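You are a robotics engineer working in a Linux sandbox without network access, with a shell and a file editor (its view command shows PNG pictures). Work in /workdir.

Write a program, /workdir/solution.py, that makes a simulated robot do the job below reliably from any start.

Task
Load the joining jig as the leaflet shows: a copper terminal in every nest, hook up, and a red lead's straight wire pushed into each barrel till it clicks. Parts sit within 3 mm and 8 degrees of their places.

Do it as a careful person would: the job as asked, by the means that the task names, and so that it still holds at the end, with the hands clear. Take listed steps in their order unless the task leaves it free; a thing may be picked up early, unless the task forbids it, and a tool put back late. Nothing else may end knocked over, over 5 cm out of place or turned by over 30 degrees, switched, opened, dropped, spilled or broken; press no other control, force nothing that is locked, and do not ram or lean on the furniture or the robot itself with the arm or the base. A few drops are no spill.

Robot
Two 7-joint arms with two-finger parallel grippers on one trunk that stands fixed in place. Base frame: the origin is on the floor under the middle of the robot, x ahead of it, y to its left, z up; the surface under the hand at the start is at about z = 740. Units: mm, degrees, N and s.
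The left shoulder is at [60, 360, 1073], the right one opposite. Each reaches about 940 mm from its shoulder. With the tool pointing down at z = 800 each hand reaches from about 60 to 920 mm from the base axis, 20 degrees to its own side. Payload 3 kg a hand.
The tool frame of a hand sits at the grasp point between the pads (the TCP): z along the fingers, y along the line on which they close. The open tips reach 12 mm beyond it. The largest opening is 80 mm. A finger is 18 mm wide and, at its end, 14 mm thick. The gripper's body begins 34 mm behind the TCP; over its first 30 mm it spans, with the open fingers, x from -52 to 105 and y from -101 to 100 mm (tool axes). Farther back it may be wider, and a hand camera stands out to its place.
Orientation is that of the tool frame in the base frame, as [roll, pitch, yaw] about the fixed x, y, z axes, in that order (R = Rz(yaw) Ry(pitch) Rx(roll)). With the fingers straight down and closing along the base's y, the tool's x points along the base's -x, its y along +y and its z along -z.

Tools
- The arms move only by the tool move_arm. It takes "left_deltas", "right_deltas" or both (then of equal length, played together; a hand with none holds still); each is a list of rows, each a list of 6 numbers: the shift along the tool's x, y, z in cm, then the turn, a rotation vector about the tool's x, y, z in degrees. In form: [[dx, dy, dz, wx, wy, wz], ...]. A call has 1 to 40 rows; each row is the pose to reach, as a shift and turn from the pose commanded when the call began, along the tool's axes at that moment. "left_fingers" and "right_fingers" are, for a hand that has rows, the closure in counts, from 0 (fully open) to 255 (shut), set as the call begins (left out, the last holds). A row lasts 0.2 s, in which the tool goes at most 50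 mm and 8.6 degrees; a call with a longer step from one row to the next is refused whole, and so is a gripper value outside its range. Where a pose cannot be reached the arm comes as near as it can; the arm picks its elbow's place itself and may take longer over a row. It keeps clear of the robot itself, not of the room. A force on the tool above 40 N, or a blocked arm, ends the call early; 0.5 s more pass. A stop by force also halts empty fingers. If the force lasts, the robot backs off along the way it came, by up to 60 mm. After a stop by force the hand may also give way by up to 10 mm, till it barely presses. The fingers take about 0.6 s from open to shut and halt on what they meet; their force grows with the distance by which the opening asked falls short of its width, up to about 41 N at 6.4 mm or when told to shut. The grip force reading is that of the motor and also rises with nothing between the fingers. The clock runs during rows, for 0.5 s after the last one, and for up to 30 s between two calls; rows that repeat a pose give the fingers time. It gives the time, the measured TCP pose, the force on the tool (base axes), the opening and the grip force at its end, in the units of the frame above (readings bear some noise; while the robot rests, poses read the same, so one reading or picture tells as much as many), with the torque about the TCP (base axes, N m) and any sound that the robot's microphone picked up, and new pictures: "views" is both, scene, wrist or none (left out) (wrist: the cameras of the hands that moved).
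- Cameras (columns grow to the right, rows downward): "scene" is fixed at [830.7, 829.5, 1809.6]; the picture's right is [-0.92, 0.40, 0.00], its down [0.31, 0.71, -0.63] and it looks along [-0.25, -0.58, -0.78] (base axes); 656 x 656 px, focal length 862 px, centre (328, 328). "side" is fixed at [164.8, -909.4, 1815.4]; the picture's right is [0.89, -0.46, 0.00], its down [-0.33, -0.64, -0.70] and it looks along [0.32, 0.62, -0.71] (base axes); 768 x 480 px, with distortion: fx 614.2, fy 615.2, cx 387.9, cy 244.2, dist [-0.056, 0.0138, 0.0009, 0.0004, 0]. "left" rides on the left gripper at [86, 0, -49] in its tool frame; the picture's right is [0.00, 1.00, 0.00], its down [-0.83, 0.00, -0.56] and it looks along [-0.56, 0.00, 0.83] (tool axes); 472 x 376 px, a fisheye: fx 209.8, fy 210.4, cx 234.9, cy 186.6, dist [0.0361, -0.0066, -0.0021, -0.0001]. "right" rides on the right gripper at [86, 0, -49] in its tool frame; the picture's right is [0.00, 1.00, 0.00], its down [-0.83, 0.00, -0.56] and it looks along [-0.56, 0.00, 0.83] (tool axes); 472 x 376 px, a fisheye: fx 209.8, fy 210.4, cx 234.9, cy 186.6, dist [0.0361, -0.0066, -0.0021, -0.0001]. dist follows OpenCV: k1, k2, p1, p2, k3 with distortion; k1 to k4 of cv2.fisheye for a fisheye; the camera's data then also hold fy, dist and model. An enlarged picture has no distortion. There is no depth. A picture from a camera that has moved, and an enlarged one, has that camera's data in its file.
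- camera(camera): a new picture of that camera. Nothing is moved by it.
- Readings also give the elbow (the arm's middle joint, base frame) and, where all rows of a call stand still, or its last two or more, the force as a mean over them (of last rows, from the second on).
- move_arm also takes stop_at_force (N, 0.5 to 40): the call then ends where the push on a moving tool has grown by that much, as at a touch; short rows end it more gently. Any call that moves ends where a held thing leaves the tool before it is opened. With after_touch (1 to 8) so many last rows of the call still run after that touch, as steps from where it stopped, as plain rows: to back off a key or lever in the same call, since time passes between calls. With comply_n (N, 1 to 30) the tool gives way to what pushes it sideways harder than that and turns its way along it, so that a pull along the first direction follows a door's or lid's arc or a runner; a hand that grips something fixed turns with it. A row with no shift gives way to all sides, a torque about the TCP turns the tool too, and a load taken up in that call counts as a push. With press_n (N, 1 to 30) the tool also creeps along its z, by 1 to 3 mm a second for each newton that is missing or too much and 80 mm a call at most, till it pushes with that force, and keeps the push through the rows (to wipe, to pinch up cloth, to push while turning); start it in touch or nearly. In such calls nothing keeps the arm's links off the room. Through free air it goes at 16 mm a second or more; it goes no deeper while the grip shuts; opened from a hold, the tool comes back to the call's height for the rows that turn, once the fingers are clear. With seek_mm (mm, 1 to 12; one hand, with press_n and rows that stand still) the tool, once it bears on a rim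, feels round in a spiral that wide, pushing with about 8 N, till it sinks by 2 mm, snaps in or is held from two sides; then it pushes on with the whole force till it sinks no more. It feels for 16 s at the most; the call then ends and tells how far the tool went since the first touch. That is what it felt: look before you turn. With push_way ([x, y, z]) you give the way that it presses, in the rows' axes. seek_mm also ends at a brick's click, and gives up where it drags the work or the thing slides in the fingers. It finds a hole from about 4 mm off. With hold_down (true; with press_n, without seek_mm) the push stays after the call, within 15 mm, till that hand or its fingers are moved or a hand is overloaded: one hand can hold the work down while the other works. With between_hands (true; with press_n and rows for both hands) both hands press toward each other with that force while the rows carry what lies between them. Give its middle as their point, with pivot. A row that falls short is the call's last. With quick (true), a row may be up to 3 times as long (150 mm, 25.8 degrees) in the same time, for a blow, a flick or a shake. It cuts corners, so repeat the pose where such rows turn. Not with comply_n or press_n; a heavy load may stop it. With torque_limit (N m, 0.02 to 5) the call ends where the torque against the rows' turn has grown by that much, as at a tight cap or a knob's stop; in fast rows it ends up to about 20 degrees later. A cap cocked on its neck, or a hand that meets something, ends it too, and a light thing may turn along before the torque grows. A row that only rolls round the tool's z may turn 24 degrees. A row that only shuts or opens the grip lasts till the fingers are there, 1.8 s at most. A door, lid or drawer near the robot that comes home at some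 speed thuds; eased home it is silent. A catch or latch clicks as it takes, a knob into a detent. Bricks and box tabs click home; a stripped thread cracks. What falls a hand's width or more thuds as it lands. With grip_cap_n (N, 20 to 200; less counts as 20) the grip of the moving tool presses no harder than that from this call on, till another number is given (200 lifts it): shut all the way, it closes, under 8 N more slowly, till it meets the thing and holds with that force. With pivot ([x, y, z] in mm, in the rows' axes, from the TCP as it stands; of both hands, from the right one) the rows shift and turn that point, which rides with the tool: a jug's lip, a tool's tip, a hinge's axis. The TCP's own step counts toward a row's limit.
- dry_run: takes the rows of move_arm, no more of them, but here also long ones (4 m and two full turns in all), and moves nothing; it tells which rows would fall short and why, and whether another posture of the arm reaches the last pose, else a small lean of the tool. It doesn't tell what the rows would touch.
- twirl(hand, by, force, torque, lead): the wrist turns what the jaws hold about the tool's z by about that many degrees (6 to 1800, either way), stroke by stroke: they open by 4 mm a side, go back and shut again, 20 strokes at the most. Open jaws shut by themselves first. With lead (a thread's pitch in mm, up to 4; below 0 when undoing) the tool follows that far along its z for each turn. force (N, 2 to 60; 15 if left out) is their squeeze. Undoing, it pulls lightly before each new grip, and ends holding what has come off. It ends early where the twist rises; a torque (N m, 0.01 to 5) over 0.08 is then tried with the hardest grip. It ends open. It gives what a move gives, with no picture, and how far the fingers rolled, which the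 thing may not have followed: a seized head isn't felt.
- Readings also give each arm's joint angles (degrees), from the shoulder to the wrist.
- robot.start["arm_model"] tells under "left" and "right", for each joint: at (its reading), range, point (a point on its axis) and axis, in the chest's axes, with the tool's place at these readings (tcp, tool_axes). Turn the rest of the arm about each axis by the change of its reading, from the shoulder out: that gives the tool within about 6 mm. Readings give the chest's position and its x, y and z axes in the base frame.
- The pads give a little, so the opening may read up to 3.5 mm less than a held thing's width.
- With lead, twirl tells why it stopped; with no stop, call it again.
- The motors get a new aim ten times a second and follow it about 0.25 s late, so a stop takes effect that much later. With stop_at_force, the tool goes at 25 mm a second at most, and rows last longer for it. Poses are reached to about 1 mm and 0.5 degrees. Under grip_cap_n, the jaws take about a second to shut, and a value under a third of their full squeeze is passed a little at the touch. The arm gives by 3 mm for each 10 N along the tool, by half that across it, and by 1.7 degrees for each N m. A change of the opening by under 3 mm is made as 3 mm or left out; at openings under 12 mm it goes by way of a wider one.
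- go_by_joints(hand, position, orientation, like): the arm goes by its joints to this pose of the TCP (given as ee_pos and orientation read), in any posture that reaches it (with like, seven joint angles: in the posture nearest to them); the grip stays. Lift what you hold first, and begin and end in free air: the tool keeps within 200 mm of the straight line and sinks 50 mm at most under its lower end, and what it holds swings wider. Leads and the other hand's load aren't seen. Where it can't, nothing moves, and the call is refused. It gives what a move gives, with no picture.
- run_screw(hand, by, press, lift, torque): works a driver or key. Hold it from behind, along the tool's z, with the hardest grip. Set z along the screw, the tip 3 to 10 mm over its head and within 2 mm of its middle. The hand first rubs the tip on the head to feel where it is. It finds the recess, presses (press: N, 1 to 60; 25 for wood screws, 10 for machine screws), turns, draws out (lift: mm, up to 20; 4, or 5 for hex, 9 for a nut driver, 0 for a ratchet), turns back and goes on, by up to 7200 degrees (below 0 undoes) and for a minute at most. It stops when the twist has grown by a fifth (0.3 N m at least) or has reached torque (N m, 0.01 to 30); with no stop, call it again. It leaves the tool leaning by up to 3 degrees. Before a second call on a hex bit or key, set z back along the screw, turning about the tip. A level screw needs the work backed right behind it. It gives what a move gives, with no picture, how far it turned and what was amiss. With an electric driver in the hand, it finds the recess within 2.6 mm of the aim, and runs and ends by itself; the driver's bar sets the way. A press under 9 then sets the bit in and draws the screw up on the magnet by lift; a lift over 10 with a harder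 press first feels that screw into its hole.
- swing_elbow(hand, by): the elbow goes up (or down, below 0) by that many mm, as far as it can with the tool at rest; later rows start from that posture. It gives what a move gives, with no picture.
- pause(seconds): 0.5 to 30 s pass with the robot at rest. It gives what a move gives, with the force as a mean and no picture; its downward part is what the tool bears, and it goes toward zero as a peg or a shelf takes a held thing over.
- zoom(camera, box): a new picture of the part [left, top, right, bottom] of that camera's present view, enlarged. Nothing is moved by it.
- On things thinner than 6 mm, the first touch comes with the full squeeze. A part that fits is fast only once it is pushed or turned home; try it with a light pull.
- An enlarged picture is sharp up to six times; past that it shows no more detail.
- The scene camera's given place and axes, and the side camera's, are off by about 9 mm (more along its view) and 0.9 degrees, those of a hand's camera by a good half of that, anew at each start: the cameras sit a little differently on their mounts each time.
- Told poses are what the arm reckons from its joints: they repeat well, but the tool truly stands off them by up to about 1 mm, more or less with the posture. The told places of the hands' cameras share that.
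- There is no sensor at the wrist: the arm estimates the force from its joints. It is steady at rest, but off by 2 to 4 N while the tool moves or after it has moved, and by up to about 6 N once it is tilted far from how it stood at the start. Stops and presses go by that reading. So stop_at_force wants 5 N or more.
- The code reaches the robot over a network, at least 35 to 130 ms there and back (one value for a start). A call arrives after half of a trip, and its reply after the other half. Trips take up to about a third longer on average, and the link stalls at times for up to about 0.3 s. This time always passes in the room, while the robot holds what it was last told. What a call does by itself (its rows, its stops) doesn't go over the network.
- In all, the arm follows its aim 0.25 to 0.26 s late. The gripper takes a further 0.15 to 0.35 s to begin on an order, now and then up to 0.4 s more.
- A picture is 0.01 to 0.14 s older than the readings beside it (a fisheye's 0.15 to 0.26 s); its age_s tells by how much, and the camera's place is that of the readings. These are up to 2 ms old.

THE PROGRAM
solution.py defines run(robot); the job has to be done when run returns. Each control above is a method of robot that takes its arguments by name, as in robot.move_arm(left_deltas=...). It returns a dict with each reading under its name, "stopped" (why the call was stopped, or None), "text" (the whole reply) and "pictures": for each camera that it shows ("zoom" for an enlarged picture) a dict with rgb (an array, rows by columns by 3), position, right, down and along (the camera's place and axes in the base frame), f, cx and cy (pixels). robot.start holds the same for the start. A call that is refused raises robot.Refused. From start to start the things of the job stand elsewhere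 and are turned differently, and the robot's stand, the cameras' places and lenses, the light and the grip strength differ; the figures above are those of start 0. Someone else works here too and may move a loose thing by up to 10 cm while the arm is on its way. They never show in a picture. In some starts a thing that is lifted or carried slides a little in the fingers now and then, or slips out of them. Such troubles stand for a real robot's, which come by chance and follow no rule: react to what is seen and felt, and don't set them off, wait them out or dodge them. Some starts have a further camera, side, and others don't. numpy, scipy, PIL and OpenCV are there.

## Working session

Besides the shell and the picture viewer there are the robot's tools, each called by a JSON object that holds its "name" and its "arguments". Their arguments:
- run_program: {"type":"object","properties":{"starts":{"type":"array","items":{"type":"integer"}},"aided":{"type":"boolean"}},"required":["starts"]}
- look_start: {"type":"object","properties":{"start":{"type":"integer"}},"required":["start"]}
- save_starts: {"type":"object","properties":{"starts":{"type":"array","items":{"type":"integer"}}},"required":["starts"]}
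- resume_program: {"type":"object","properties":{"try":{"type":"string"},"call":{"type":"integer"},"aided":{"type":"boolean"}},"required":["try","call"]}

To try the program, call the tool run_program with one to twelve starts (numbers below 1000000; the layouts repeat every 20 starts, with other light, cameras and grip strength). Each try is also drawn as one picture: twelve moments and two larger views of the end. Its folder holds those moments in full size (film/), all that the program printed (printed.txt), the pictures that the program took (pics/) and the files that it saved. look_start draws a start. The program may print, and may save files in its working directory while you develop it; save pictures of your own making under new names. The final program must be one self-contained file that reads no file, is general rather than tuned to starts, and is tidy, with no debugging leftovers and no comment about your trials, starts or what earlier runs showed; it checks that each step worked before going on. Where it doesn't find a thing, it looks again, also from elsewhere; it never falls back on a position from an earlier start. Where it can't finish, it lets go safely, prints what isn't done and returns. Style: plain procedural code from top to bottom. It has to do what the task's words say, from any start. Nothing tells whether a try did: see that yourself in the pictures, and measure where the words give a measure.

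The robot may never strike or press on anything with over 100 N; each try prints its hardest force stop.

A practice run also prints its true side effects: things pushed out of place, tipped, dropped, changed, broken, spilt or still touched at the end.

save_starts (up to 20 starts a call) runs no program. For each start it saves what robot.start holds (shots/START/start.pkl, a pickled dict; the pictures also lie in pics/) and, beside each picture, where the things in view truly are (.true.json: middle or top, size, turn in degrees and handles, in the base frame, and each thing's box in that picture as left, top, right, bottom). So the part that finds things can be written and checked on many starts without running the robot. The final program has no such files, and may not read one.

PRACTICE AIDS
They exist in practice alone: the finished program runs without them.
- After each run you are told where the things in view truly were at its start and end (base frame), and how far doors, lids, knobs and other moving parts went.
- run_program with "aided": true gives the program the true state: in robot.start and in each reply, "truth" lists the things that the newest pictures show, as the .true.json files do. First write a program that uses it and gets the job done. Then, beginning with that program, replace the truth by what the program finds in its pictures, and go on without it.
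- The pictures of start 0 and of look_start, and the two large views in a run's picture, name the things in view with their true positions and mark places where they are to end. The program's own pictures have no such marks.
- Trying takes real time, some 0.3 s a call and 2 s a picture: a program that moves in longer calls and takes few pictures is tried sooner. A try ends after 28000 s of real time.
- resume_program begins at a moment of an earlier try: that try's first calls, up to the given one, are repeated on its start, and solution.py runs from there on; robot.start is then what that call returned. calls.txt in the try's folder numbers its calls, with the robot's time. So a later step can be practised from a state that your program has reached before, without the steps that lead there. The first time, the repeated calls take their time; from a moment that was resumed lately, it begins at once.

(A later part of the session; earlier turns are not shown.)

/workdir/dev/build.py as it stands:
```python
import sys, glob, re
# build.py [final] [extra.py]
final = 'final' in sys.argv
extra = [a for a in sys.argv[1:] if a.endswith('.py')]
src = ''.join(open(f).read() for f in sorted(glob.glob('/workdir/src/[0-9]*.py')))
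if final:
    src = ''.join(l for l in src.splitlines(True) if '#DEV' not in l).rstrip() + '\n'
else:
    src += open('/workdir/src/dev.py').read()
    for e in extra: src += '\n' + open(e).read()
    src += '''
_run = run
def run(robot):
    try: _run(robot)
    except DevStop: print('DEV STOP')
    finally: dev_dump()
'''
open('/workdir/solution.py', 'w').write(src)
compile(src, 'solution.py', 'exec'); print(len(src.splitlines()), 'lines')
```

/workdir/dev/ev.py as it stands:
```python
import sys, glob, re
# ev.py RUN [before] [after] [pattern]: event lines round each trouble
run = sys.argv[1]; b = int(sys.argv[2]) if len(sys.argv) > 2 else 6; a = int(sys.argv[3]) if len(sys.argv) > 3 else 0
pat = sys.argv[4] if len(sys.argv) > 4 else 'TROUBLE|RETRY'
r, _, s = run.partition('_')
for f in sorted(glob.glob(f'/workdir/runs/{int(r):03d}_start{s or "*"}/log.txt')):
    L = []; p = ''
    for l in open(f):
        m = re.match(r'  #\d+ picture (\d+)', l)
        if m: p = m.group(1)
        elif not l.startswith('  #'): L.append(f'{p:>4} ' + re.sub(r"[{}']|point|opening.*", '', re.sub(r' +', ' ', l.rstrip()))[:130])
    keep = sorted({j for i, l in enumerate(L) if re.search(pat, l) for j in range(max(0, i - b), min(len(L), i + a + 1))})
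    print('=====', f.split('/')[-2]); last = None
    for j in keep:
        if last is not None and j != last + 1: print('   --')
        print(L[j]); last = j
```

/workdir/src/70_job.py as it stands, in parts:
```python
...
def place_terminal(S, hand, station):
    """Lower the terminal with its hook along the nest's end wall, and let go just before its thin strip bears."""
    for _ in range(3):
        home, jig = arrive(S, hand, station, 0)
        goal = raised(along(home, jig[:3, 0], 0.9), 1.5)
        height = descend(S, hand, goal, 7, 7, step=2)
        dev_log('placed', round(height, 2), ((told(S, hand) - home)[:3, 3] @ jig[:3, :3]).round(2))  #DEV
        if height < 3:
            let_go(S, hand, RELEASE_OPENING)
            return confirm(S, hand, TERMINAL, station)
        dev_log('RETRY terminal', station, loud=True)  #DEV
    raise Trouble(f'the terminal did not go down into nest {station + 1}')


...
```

{"name": "run_program", "arguments": {"starts": [113,114,115,116]}}

```text
start 113: the program ran to its end; ended at 844 s after 611 calls; force stops 0; side effects: none; picture: runs/026_start113/film.png
truly, at the start (base frame, mm): large copper terminal middle [545.0, 287.0, 747.0], turned -112.0 degrees; large copper terminal middle [573.0, 367.0, 747.0], turned -87.0 degrees; large copper terminal middle [599.0, 434.0, 747.0], turned -64.0 degrees; large copper terminal middle [613.0, 264.0, 747.0], turned -95.0 degrees; large copper terminal middle [660.0, 350.0, 747.0], turned -114.0 degrees; large copper terminal middle [591.0, 323.0, 747.0], turned -83.0 degrees; large copper terminal middle [784.0, 280.0, 747.0], turned -94.0 degrees; large copper terminal middle [675.0, 416.0, 747.0], turned -48.0 degrees; large copper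 terminal middle [744.0, 411.0, 747.0], turned -76.0 degrees; thick red lead middle [558.0, -204.0, 746.0], turned -84.0 degrees; thick red lead middle [562.0, -302.0, 746.0], turned -102.0 degrees; thick red lead middle [646.0, -388.0, 746.0], turned -55.0 degrees; thick red lead middle [811.0, -184.0, 746.0], turned -82.0 degrees; thick red lead middle [659.0, -260.0, 746.0], turned -118.0 degrees; thick red lead middle [670.0, -309.0, 746.0], turned -90.0 degrees; thick red lead middle [807.0, -229.0, 746.0], turned -97.0 degrees
truly, at the end (base frame, mm): large copper terminal middle [654.0, -130.0, 759.0], turned -90.0 degrees; large copper terminal middle [654.0, -10.0, 759.0], turned -90.0 degrees; large copper terminal middle [654.0, 71.0, 759.0], turned -90.0 degrees; large copper terminal middle [654.0, -90.0, 759.0], turned -90.0 degrees; large copper terminal middle [654.0, 30.0, 759.0], turned -90.0 degrees; large copper terminal middle [654.0, -50.0, 759.0], turned -90.0 degrees; large copper terminal middle [654.0, 110.0, 759.0], turned -90.0 degrees; large copper terminal middle [654.0, 150.0, 759.0], turned -90.0 degrees; large copper terminal middle [654.0, 190.0, 759.0], turned -90.0 degrees; thick red lead middle [615.0, -52.0, 757.0], turned -90.0 degrees; thick red lead middle [615.0, -12.0, 757.0], turned -90.0 degrees; thick red lead middle [615.0, 148.0, 757.0], turned -90.0 degrees; thick red lead middle [615.0, 108.0, 757.0], turned -90.0 degrees; thick red lead middle [615.0, 28.0, 757.0], turned -90.0 degrees; thick red lead middle [615.0, 69.0, 757.0], turned -90.0 degrees; thick red lead middle [615.0, 188.0, 757.0], turned -90.0 degrees
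INJECT terminal [  -5. -102.   27.    6.    0.    0.]
Trouble: the part slipped out of the fingers.
SHOVE right [622. -72. 754.   7.  -1.  -0.] [  34. -100.   14.   90.] [ -60. -100.   14.   90.]
INJECT terminal [ -23. -121.   27.   -5.   -0.   -0.]
Trouble: the part slipped out of the fingers.
INJECT lead [  8.  36.  26. -15.   0.  -0.]
Trouble: the part slipped out of the fingers.
INJECT lead [  -3. -107.   27.   13.   -0.    0.]
Trouble: the part slipped out of the fingers.
SHOVE right [633. -72. 757.   4.  -1.  46.] [ -39. -101.   17.   90.] [  59. -101.   17.   90.]
Every terminal is seated.
Every lead is seated.
real time 624 cpu 43 calls 611 pictures 174 clock 843.6

start 114: the program ran to its end; ended at 934 s after 661 calls; force stops 0; side effects: none; picture: runs/026_start114/film.png
truly, at the start (base frame, mm): large copper terminal middle [472.0, 160.0, 747.0], turned -95.0 degrees; large copper terminal middle [513.0, 238.0, 747.0], turned -118.0 degrees; large copper terminal middle [500.0, 318.0, 747.0], turned -78.0 degrees; large copper terminal middle [624.0, 231.0, 747.0], turned -92.0 degrees; large copper terminal middle [596.0, 304.0, 747.0], turned -125.0 degrees; large copper terminal middle [547.0, 377.0, 747.0], turned -117.0 degrees; large copper terminal middle [729.0, 212.0, 747.0], turned -127.0 degrees; large copper terminal middle [793.0, 285.0, 747.0], turned -109.0 degrees; large copper terminal middle [708.0, 254.0, 747.0], turned -82.0 degrees; thick red lead middle [434.0, -203.0, 746.0], turned -85.0 degrees; thick red lead middle [529.0, -303.0, 746.0], turned -101.0 degrees; thick red lead middle [435.0, -358.0, 746.0], turned -60.0 degrees; thick red lead middle [705.0, -238.0, 746.0], turned -77.0 degrees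; thick red lead middle [533.0, -379.0, 746.0], turned -87.0 degrees; thick red lead middle [634.0, -312.0, 746.0], turned -78.0 degrees; thick red lead middle [724.0, -281.0, 746.0], turned -83.0 degrees
truly, at the end (base frame, mm): large copper terminal middle [604.0, -139.0, 759.0], turned -90.0 degrees; large copper terminal middle [604.0, -99.0, 759.0], turned -90.0 degrees; large copper terminal middle [604.0, -59.0, 759.0], turned -90.0 degrees; large copper terminal middle [604.0, -180.0, 759.0], turned -90.0 degrees; large copper terminal middle [604.0, -20.0, 759.0], turned -90.0 degrees; large copper terminal middle [604.0, 101.0, 759.0], turned -90.0 degrees; large copper terminal middle [604.0, 60.0, 759.0], turned -90.0 degrees; large copper terminal middle [604.0, 141.0, 759.0], turned -90.0 degrees; large copper terminal middle [604.0, 20.0, 759.0], turned -90.0 degrees; thick red lead middle [565.0, -182.0, 757.0], turned -90.0 degrees; thick red lead middle [565.0, -101.0, 757.0], turned -90.0 degrees; thick red lead middle [565.0, -61.0, 757.0], turned -90.0 degrees; thick red lead middle [565.0, -141.0, 757.0], turned -90.0 degrees; thick red lead middle [565.0, -22.0, 757.0], turned -90.0 degrees; thick red lead middle [565.0, 18.0, 757.0], turned -90.0 degrees; thick red lead middle [565.0, 59.0, 757.0], turned -90.0 degrees
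INJECT terminal [ 30. -28.  27.  12.  -0.  -0.]
Trouble: the part slipped out of the fingers.
SHOVE left [603. -44. 756.  -3.  -2. -90.] [ 66. -20.  13. -90.] [-57. -20.  13. -90.]
INJECT terminal [-22. -79.  27.  -2.   0.  -0.]
Trouble: the part slipped out of the fingers.
INJECT lead [-13.  30.  26.   0.   0.  -0.]
Trouble: the part slipped out of the fingers.
SHOVE right [562.  -5. 757.  -2.  -1. -16.] [38. 20. 22. 90.] [-59.  20.  22.  90.]
INJECT lead [   2. -105.   26.  -13.   -0.   -0.]
Trouble: the part slipped out of the fingers.
SHOVE right [ 590. -115.  758.    4.   -1.  -91.] [  66. -100.   22.   90.] [ -56. -100.   22.   90.]
Every terminal is seated.
Every lead is seated.
real time 683 cpu 45 calls 661 pictures 187 clock 933.8

start 115: the program ran to its end; ended at 944 s after 703 calls; force stops 0; side effects: none; picture: runs/026_start115/film.png
truly, at the start (base frame, mm): large copper terminal middle [438.0, 124.0, 747.0], turned -87.0 degrees; large copper terminal middle [514.0, 212.0, 747.0], turned -139.0 degrees; large copper terminal middle [558.0, 344.0, 747.0], turned -92.0 degrees; large copper terminal middle [708.0, 127.0, 747.0], turned -91.0 degrees; large copper terminal middle [633.0, 174.0, 747.0], turned -91.0 degrees; large copper terminal middle [639.0, 275.0, 747.0], turned -102.0 degrees; large copper terminal middle [733.0, 197.0, 747.0], turned -69.0 degrees; large copper terminal middle [603.0, 238.0, 747.0], turned -73.0 degrees; large copper terminal middle [740.0, 313.0, 747.0], turned -80.0 degrees; thick red lead middle [463.0, -249.0, 746.0], turned -105.0 degrees; thick red lead middle [431.0, -336.0, 746.0], turned -77.0 degrees; thick red lead middle [477.0, -391.0, 746.0], turned -97.0 degrees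; thick red lead middle [717.0, -239.0, 746.0], turned -97.0 degrees; thick red lead middle [565.0, -385.0, 746.0], turned -118.0 degrees; thick red lead middle [615.0, -334.0, 746.0], turned -98.0 degrees; thick red lead middle [717.0, -323.0, 746.0], turned -101.0 degrees
truly, at the end (base frame, mm): large copper terminal middle [604.0, -149.0, 759.0], turned -90.0 degrees; large copper terminal middle [604.0, -229.0, 759.0], turned -90.0 degrees; large copper terminal middle [604.0, -189.0, 759.0], turned -90.0 degrees; large copper terminal middle [604.0, -30.0, 759.0], turned -90.0 degrees; large copper terminal middle [604.0, -110.0, 759.0], turned -90.0 degrees; large copper terminal middle [604.0, 10.0, 759.0], turned -90.0 degrees; large copper terminal middle [604.0, 50.0, 759.0], turned -91.0 degrees; large copper terminal middle [604.0, -70.0, 759.0], turned -90.0 degrees; large copper terminal middle [604.0, 90.0, 759.0], turned -90.0 degrees; thick red lead middle [565.0, -151.0, 757.0], turned -90.0 degrees; thick red lead middle [565.0, -112.0, 757.0], turned -90.0 degrees; thick red lead middle [565.0, -72.0, 757.0], turned -90.0 degrees; thick red lead middle [565.0, -192.0, 757.0], turned -90.0 degrees; thick red lead middle [565.0, 8.0, 757.0], turned -90.0 degrees; thick red lead middle [565.0, -32.0, 757.0], turned -90.0 degrees; thick red lead middle [565.0, -231.0, 757.0], turned -90.0 degrees
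INJECT terminal [-19. 103.  27.   2.  -0.   0.]
Trouble: the part slipped out of the fingers.
INJECT terminal [ -8. -47.  27.  20.  -0.  -0.]
Trouble: the part slipped out of the fingers.
INJECT lead [  2. 107.  27.   7.   0.   0.]
Trouble: the part slipped out of the fingers.
Trouble: the fingers did not close on a lead.
SHOVE right [590.  35. 757.   5.  -1. 143.] [ 65. 100.  22.  90.] [-56. 100.  22.  90.]
INJECT lead [-15.  53.  27. -18.   0.   0.]
Trouble: the part slipped out of the fingers.
Every terminal is seated.
Every lead is seated.
real time 703 cpu 48 calls 703 pictures 207 clock 944.3

start 116: the program ran to its end; ended at 864 s after 642 calls; force stops 0; side effects: none; picture: runs/026_start116/film.png
truly, at the start (base frame, mm): large copper terminal middle [510.0, 234.0, 747.0], turned -100.0 degrees; large copper terminal middle [589.0, 213.0, 747.0], turned -113.0 degrees; large copper terminal middle [595.0, 352.0, 747.0], turned -37.0 degrees; large copper terminal middle [686.0, 243.0, 747.0], turned -121.0 degrees; large copper terminal middle [689.0, 294.0, 747.0], turned -120.0 degrees; large copper terminal middle [556.0, 279.0, 747.0], turned -92.0 degrees; large copper terminal middle [824.0, 146.0, 747.0], turned -90.0 degrees; large copper terminal middle [823.0, 286.0, 747.0], turned -47.0 degrees; large copper terminal middle [627.0, 414.0, 747.0], turned -134.0 degrees; thick red lead middle [478.0, -271.0, 746.0], turned -87.0 degrees; thick red lead middle [600.0, -324.0, 746.0], turned -87.0 degrees; thick red lead middle [475.0, -415.0, 746.0], turned -80.0 degrees; thick red lead middle [682.0, -271.0, 746.0], turned -76.0 degrees; thick red lead middle [786.0, -241.0, 746.0], turned -84.0 degrees; thick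 red lead middle [621.0, -385.0, 746.0], turned -101.0 degrees; thick red lead middle [762.0, -199.0, 746.0], turned -92.0 degrees
truly, at the end (base frame, mm): large copper terminal middle [654.0, -60.0, 759.0], turned -90.0 degrees; large copper terminal middle [654.0, -99.0, 759.0], turned -90.0 degrees; large copper terminal middle [654.0, 61.0, 759.0], turned -90.0 degrees; large copper terminal middle [654.0, 20.0, 759.0], turned -90.0 degrees; large copper terminal middle [654.0, 100.0, 759.0], turned -90.0 degrees; large copper terminal middle [654.0, -180.0, 759.0], turned -90.0 degrees; large copper terminal middle [654.0, -20.0, 759.0], turned -90.0 degrees; large copper terminal middle [654.0, -140.0, 759.0], turned -90.0 degrees; large copper terminal middle [654.0, 140.0, 759.0], turned -90.0 degrees; thick red lead middle [615.0, -101.0, 757.0], turned -90.0 degrees; thick red lead middle [615.0, -62.0, 757.0], turned -90.0 degrees; thick red lead middle [615.0, -142.0, 757.0], turned -90.0 degrees; thick red lead middle [615.0, -21.0, 757.0], turned -90.0 degrees; thick red lead middle [615.0, 98.0, 757.0], turned -90.0 degrees; thick red lead middle [615.0, 59.0, 757.0], turned -90.0 degrees; thick red lead middle [615.0, 18.0, 757.0], turned -90.0 degrees
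Trouble: the terminal has moved in the fingers.
INJECT terminal [-19.  34.  28.   1.  -0.  -0.]
Trouble: the part slipped out of the fingers.
INJECT terminal [  16. -101.   27.    8.   -0.   -0.]
Trouble: the part slipped out of the fingers.
SHOVE right [ 645. -122.  755.    9.   -0.    1.] [  57. -100.   13.   90.] [ -57. -100.   14.   90.]
INJECT lead [ -9. 158.  28.  -0.  -0.   0.]
Trouble: the part slipped out of the fingers.
SHOVE left [610. 120. 757.   5.  -1. 155.] [ 34. 140.  22. -90.] [-57. 140.  22. -90.]
INJECT lead [  5. -27.  28. -15.  -0.  -0.]
Trouble: the part slipped out of the fingers.
Trouble: the part slipped out of the fingers.
Every terminal is seated.
Every lead is seated.
real time 656 cpu 47 calls 642 pictures 185 clock 864.2
```

```bash
cd /workdir && cat > dev/placed.py <<'E'
import glob,re,sys,numpy as np
np.set_printoptions(suppress=True,linewidth=200,precision=2)
rows=[];names=[]
def vec(l,k): return np.array(re.search(k+r' \[([^\]]*)\]',l).group(1).replace(',',' ').split(),float)
for f in sorted(sum((glob.glob(f'runs/{p}*/log.txt') for p in sys.argv[1:]),[])):
    L=open(f).read().split('\n')
    for i,l in enumerate(L):
        if l.startswith('placed'):
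            s=next((x for x in L[i:i+7] if x.startswith('sits')),None)
            if not s: print('no sits',f,l); continue
            rows.append([float(l.split()[1]),*vec(l.replace('[',' s ['),'s'),*(vec(L[i-1],'F')-vec(L[i-2],'F')),'STOP' in L[i-1],*vec(s.replace('[',' s ['),'s')[[0,1,4]],*map(float,s.split(']')[1].split())]); names.append(f.split('/')[1]+':'+s.split()[2])
a=np.array(rows,float); print(len(a)); print('height | xyz | dF xyz stop | sits x y pitch support match end')
print(np.percentile(a,[0,10,50,90,100],axis=0)); print(a.mean(0))
for k in np.argsort(a[:,8])[:3]: print(names[k],a[k])
E
python3 dev/placed.py 026; python3 dev/ev.py 26_116 5 5 'has moved' | cut -c1-140; python3 dev/ev.py 26_116 3 3 'TROUBLE load lead' | cut -c1-140; python3 dev/ev.py 26_115 3 8 'did not close' | cut -c1-140
```

```text
36
height | xyz | dF xyz stop | sits x y pitch support match end
[[-0.77 -0.31 -0.97  0.72 -2.6  -1.5  -1.4   0.   -1.13 -0.54 -2.92  0.67  0.91  0.94]
 [-0.32  0.34 -0.61  1.19 -2.35 -1.3  -0.9   0.   -0.45 -0.43 -2.65  0.69  0.91  0.96]
 [ 0.3   0.59 -0.15  1.81 -0.75 -0.2   0.7   0.    0.03 -0.02 -2.24  0.72  0.92  0.97]
 [ 0.83  1.04  0.22  2.33  0.45  1.25  2.55  0.    0.16  0.23 -1.08  0.76  0.93  0.99]
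 [ 1.34  1.19  0.7   2.84  1.1   3.    3.6   0.    0.23  0.29  1.59  0.83  0.93  0.99]]
[ 0.26  0.63 -0.18  1.75 -0.88  0.02  0.82  0.   -0.1  -0.05 -1.97  0.73  0.92  0.98]
026_start115:0 [ 0.08  1.04  0.1   1.58 -0.5   0.5   0.1   0.   -1.13  0.21  1.59  0.76  0.93  0.98]
026_start115:3 [ 0.01  1.04 -0.16  1.51  0.   -0.3  -0.9   0.   -0.79  0.12 -1.08  0.72  0.92  0.98]
026_start115:1 [-0.07  1.03 -0.09  1.43  1.   -1.5  -0.1   0.   -0.75 -0.19 -0.18  0.71  0.92  0.98]
===== 026_start116
  35 recognise terminal [824.8 285.4 745. 42.5 -0.1 -0. ] 0.97 0.95
  35 surveyed 18 loose, lost 0
  35 PLAN terminal 0 left [825. 285. 745. 42. -0. 0.] direct : (9.6, 0, 4.5), turn: 0, pitch: 0, roll: 0, 
  36 sight_part terminal [ 2.45 0.72 0.04 -0.35 -0.05 -0.1 ] roll -0.1 0.92 0.95
  37 held terminal [-2.58 0.15 -0.46 -0.17 -4.13 -0.24] 0.96
  37 TROUBLE load terminal 0 the terminal has moved in the fingers (call 76)
  38 held terminal [-0.22 0.07 0.11 -0.18 3.4 -0.15] 0.99
  38 held tight terminal [ 0.01 0.18 -0.15 -0.04 0.02 0.07] 0.98
  39 sight_part terminal [-0.47 -0.57 0.07 -0.51 -0.12 0. ] roll 0.0 1.0 0.96
  39 PLAN terminal 0 left [629. 414. 745. -44. 0. 0.] direct : (9.6, 0, 4.5), turn: 0, pitch: 0, roll: 0, 
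  40 sight_part terminal [-0.5 -0.96 0.07 -0.4 -0.17 -0.03] roll -0.0 0.99 0.97
===== 026_start116
 100 PLAN lead 1 right [ 799. -312. 746. 17. -0. 0.] direct : (0, 0, 0), turn: 0, pitch: 0, roll: 0, 
 101 sight_part lead [-0.11 0.11 0.06 -0.94 -0.13 6.23] roll 6.2 0.88 0.95
 101 INJECT lead [ -9. 158. 28. -0. -0. 0.]
 101 TROUBLE load lead 1 the part slipped out of the fingers (call 320)
 102 local_jig 0 [-0.27 -0.01 0.12 0.04 0.09 0.03] 0.97
 102 sits terminal 0 [ 0.66 -0.22 0. -1.18 -1.07 -2.97] 0.85 0.92 0.94
 102 sits lead 0 [-0.73 0.31 0.32 -1.13 -1.91 1.18] 0.87 0.92 1.0
   --
 131 PLAN lead 5 right [ 471. -414. 746. 9. -0. 0.] direct : (0, 0, 0), turn: 0, pitch: 0, roll: 0, 
 132 sight_part lead [ 0.42 -0.14 0.06 0.31 -0.11 1.24] roll 1.2 0.87 0.95
 132 INJECT lead [ 5. -27. 28. -15. -0. -0.]
 132 TROUBLE load lead 5 the part slipped out of the fingers (call 449)
 133 local_jig 3 [-0.27 0.57 0.25 0.1 0.01 -0.01] 0.94
 133 sits terminal 3 [ 0.9 -0.21 -0.05 -0.88 -0.63 -3.31] 0.83 0.92 0.95
 133 sits lead 3 [-0.71 -0.17 0.4 -0.51 -1.26 0.89] 0.94 0.94 1.0
   --
 161 sits lead 7 [-0.81 -0.22 0.3 0.21 0.49 -3.6 ] 0.92 0.9 1.0
 161 PLAN lead 8 left [ 504. 120. 747. 0. -0. -179.] relay : (3.8, 0, 0), turn: -90, pitch: -32, roll: 0, 
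 162 sight_part lead [ 0.06 0.21 0.2 -3.34 -0.02 3.39] roll -175.5 0.76 0.96
 162 TROUBLE load lead 8 the part slipped out of the fingers (call 566)
 165 recognise lead [459.4 -48.7 746.4 -76.5 0. 16.7] 0.98 0.77
 165 surveyed 1 loose, lost 0
 165 PLAN lead 8 left [459. -49. 746. -76. 0. 17.] relay : (0, 0, 0), turn: 0, pitch: 0, roll: 7, 
===== 026_start115
 103 surveyed 7 loose, lost 0
 103 PLAN lead 2 right [586. 32. 757. 1. -1. 148.] relay : (3.8, 0, 0), turn: 90, pitch: 45, roll: 0, 
 104 sight_part lead [ 0.35 -0.02 0.05 -0.6 0.01 -1.73] roll 146.2 0.86 0.95
 104 TROUBLE load lead 2 the fingers did not close on a lead (call 337)
 105 local_jig 0 [0.08 0.07 0.38 0.11 0.03 0.03] 0.99
 105 sits terminal 0 [ 0.74 -0.4 -0.09 -0.38 -0.88 -1.18] 0.82 0.91 0.95
 105 sits lead 0 [-0.47 -0.37 0.26 -0.95 -1.58 1.7 ] 0.96 0.94 1.0
 106 local_jig 1 [-0.33 0.46 -0.19 0.06 0.06 -0.06] 0.98
 106 sits terminal 1 [ 0.46 -0.26 0.13 0.07 -0.72 -0.91] 0.75 0.77 1.0
 106 sits lead 1 [-0.65 -0.3 0.34 -0.71 -1.39 1.98] 0.96 0.9 1.0
 107 local_jig 2 [ 1.02 0.2 0.12 0.03 0.02 -0.04] 0.98
 107 sits terminal 2 [ 0.05 0.17 0.02 -1.31 -1.26 -2.22] 0.82 0.92 0.98
```

```bash
cd /workdir && sed -i 's/along(home, jig\[:3, 0\], 0.9), 1.5)/along(home, jig[:3, 0], 1.2), 1.5)/' src/70_job.py && python3 dev/build.py
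```

```text
1793 lines
```

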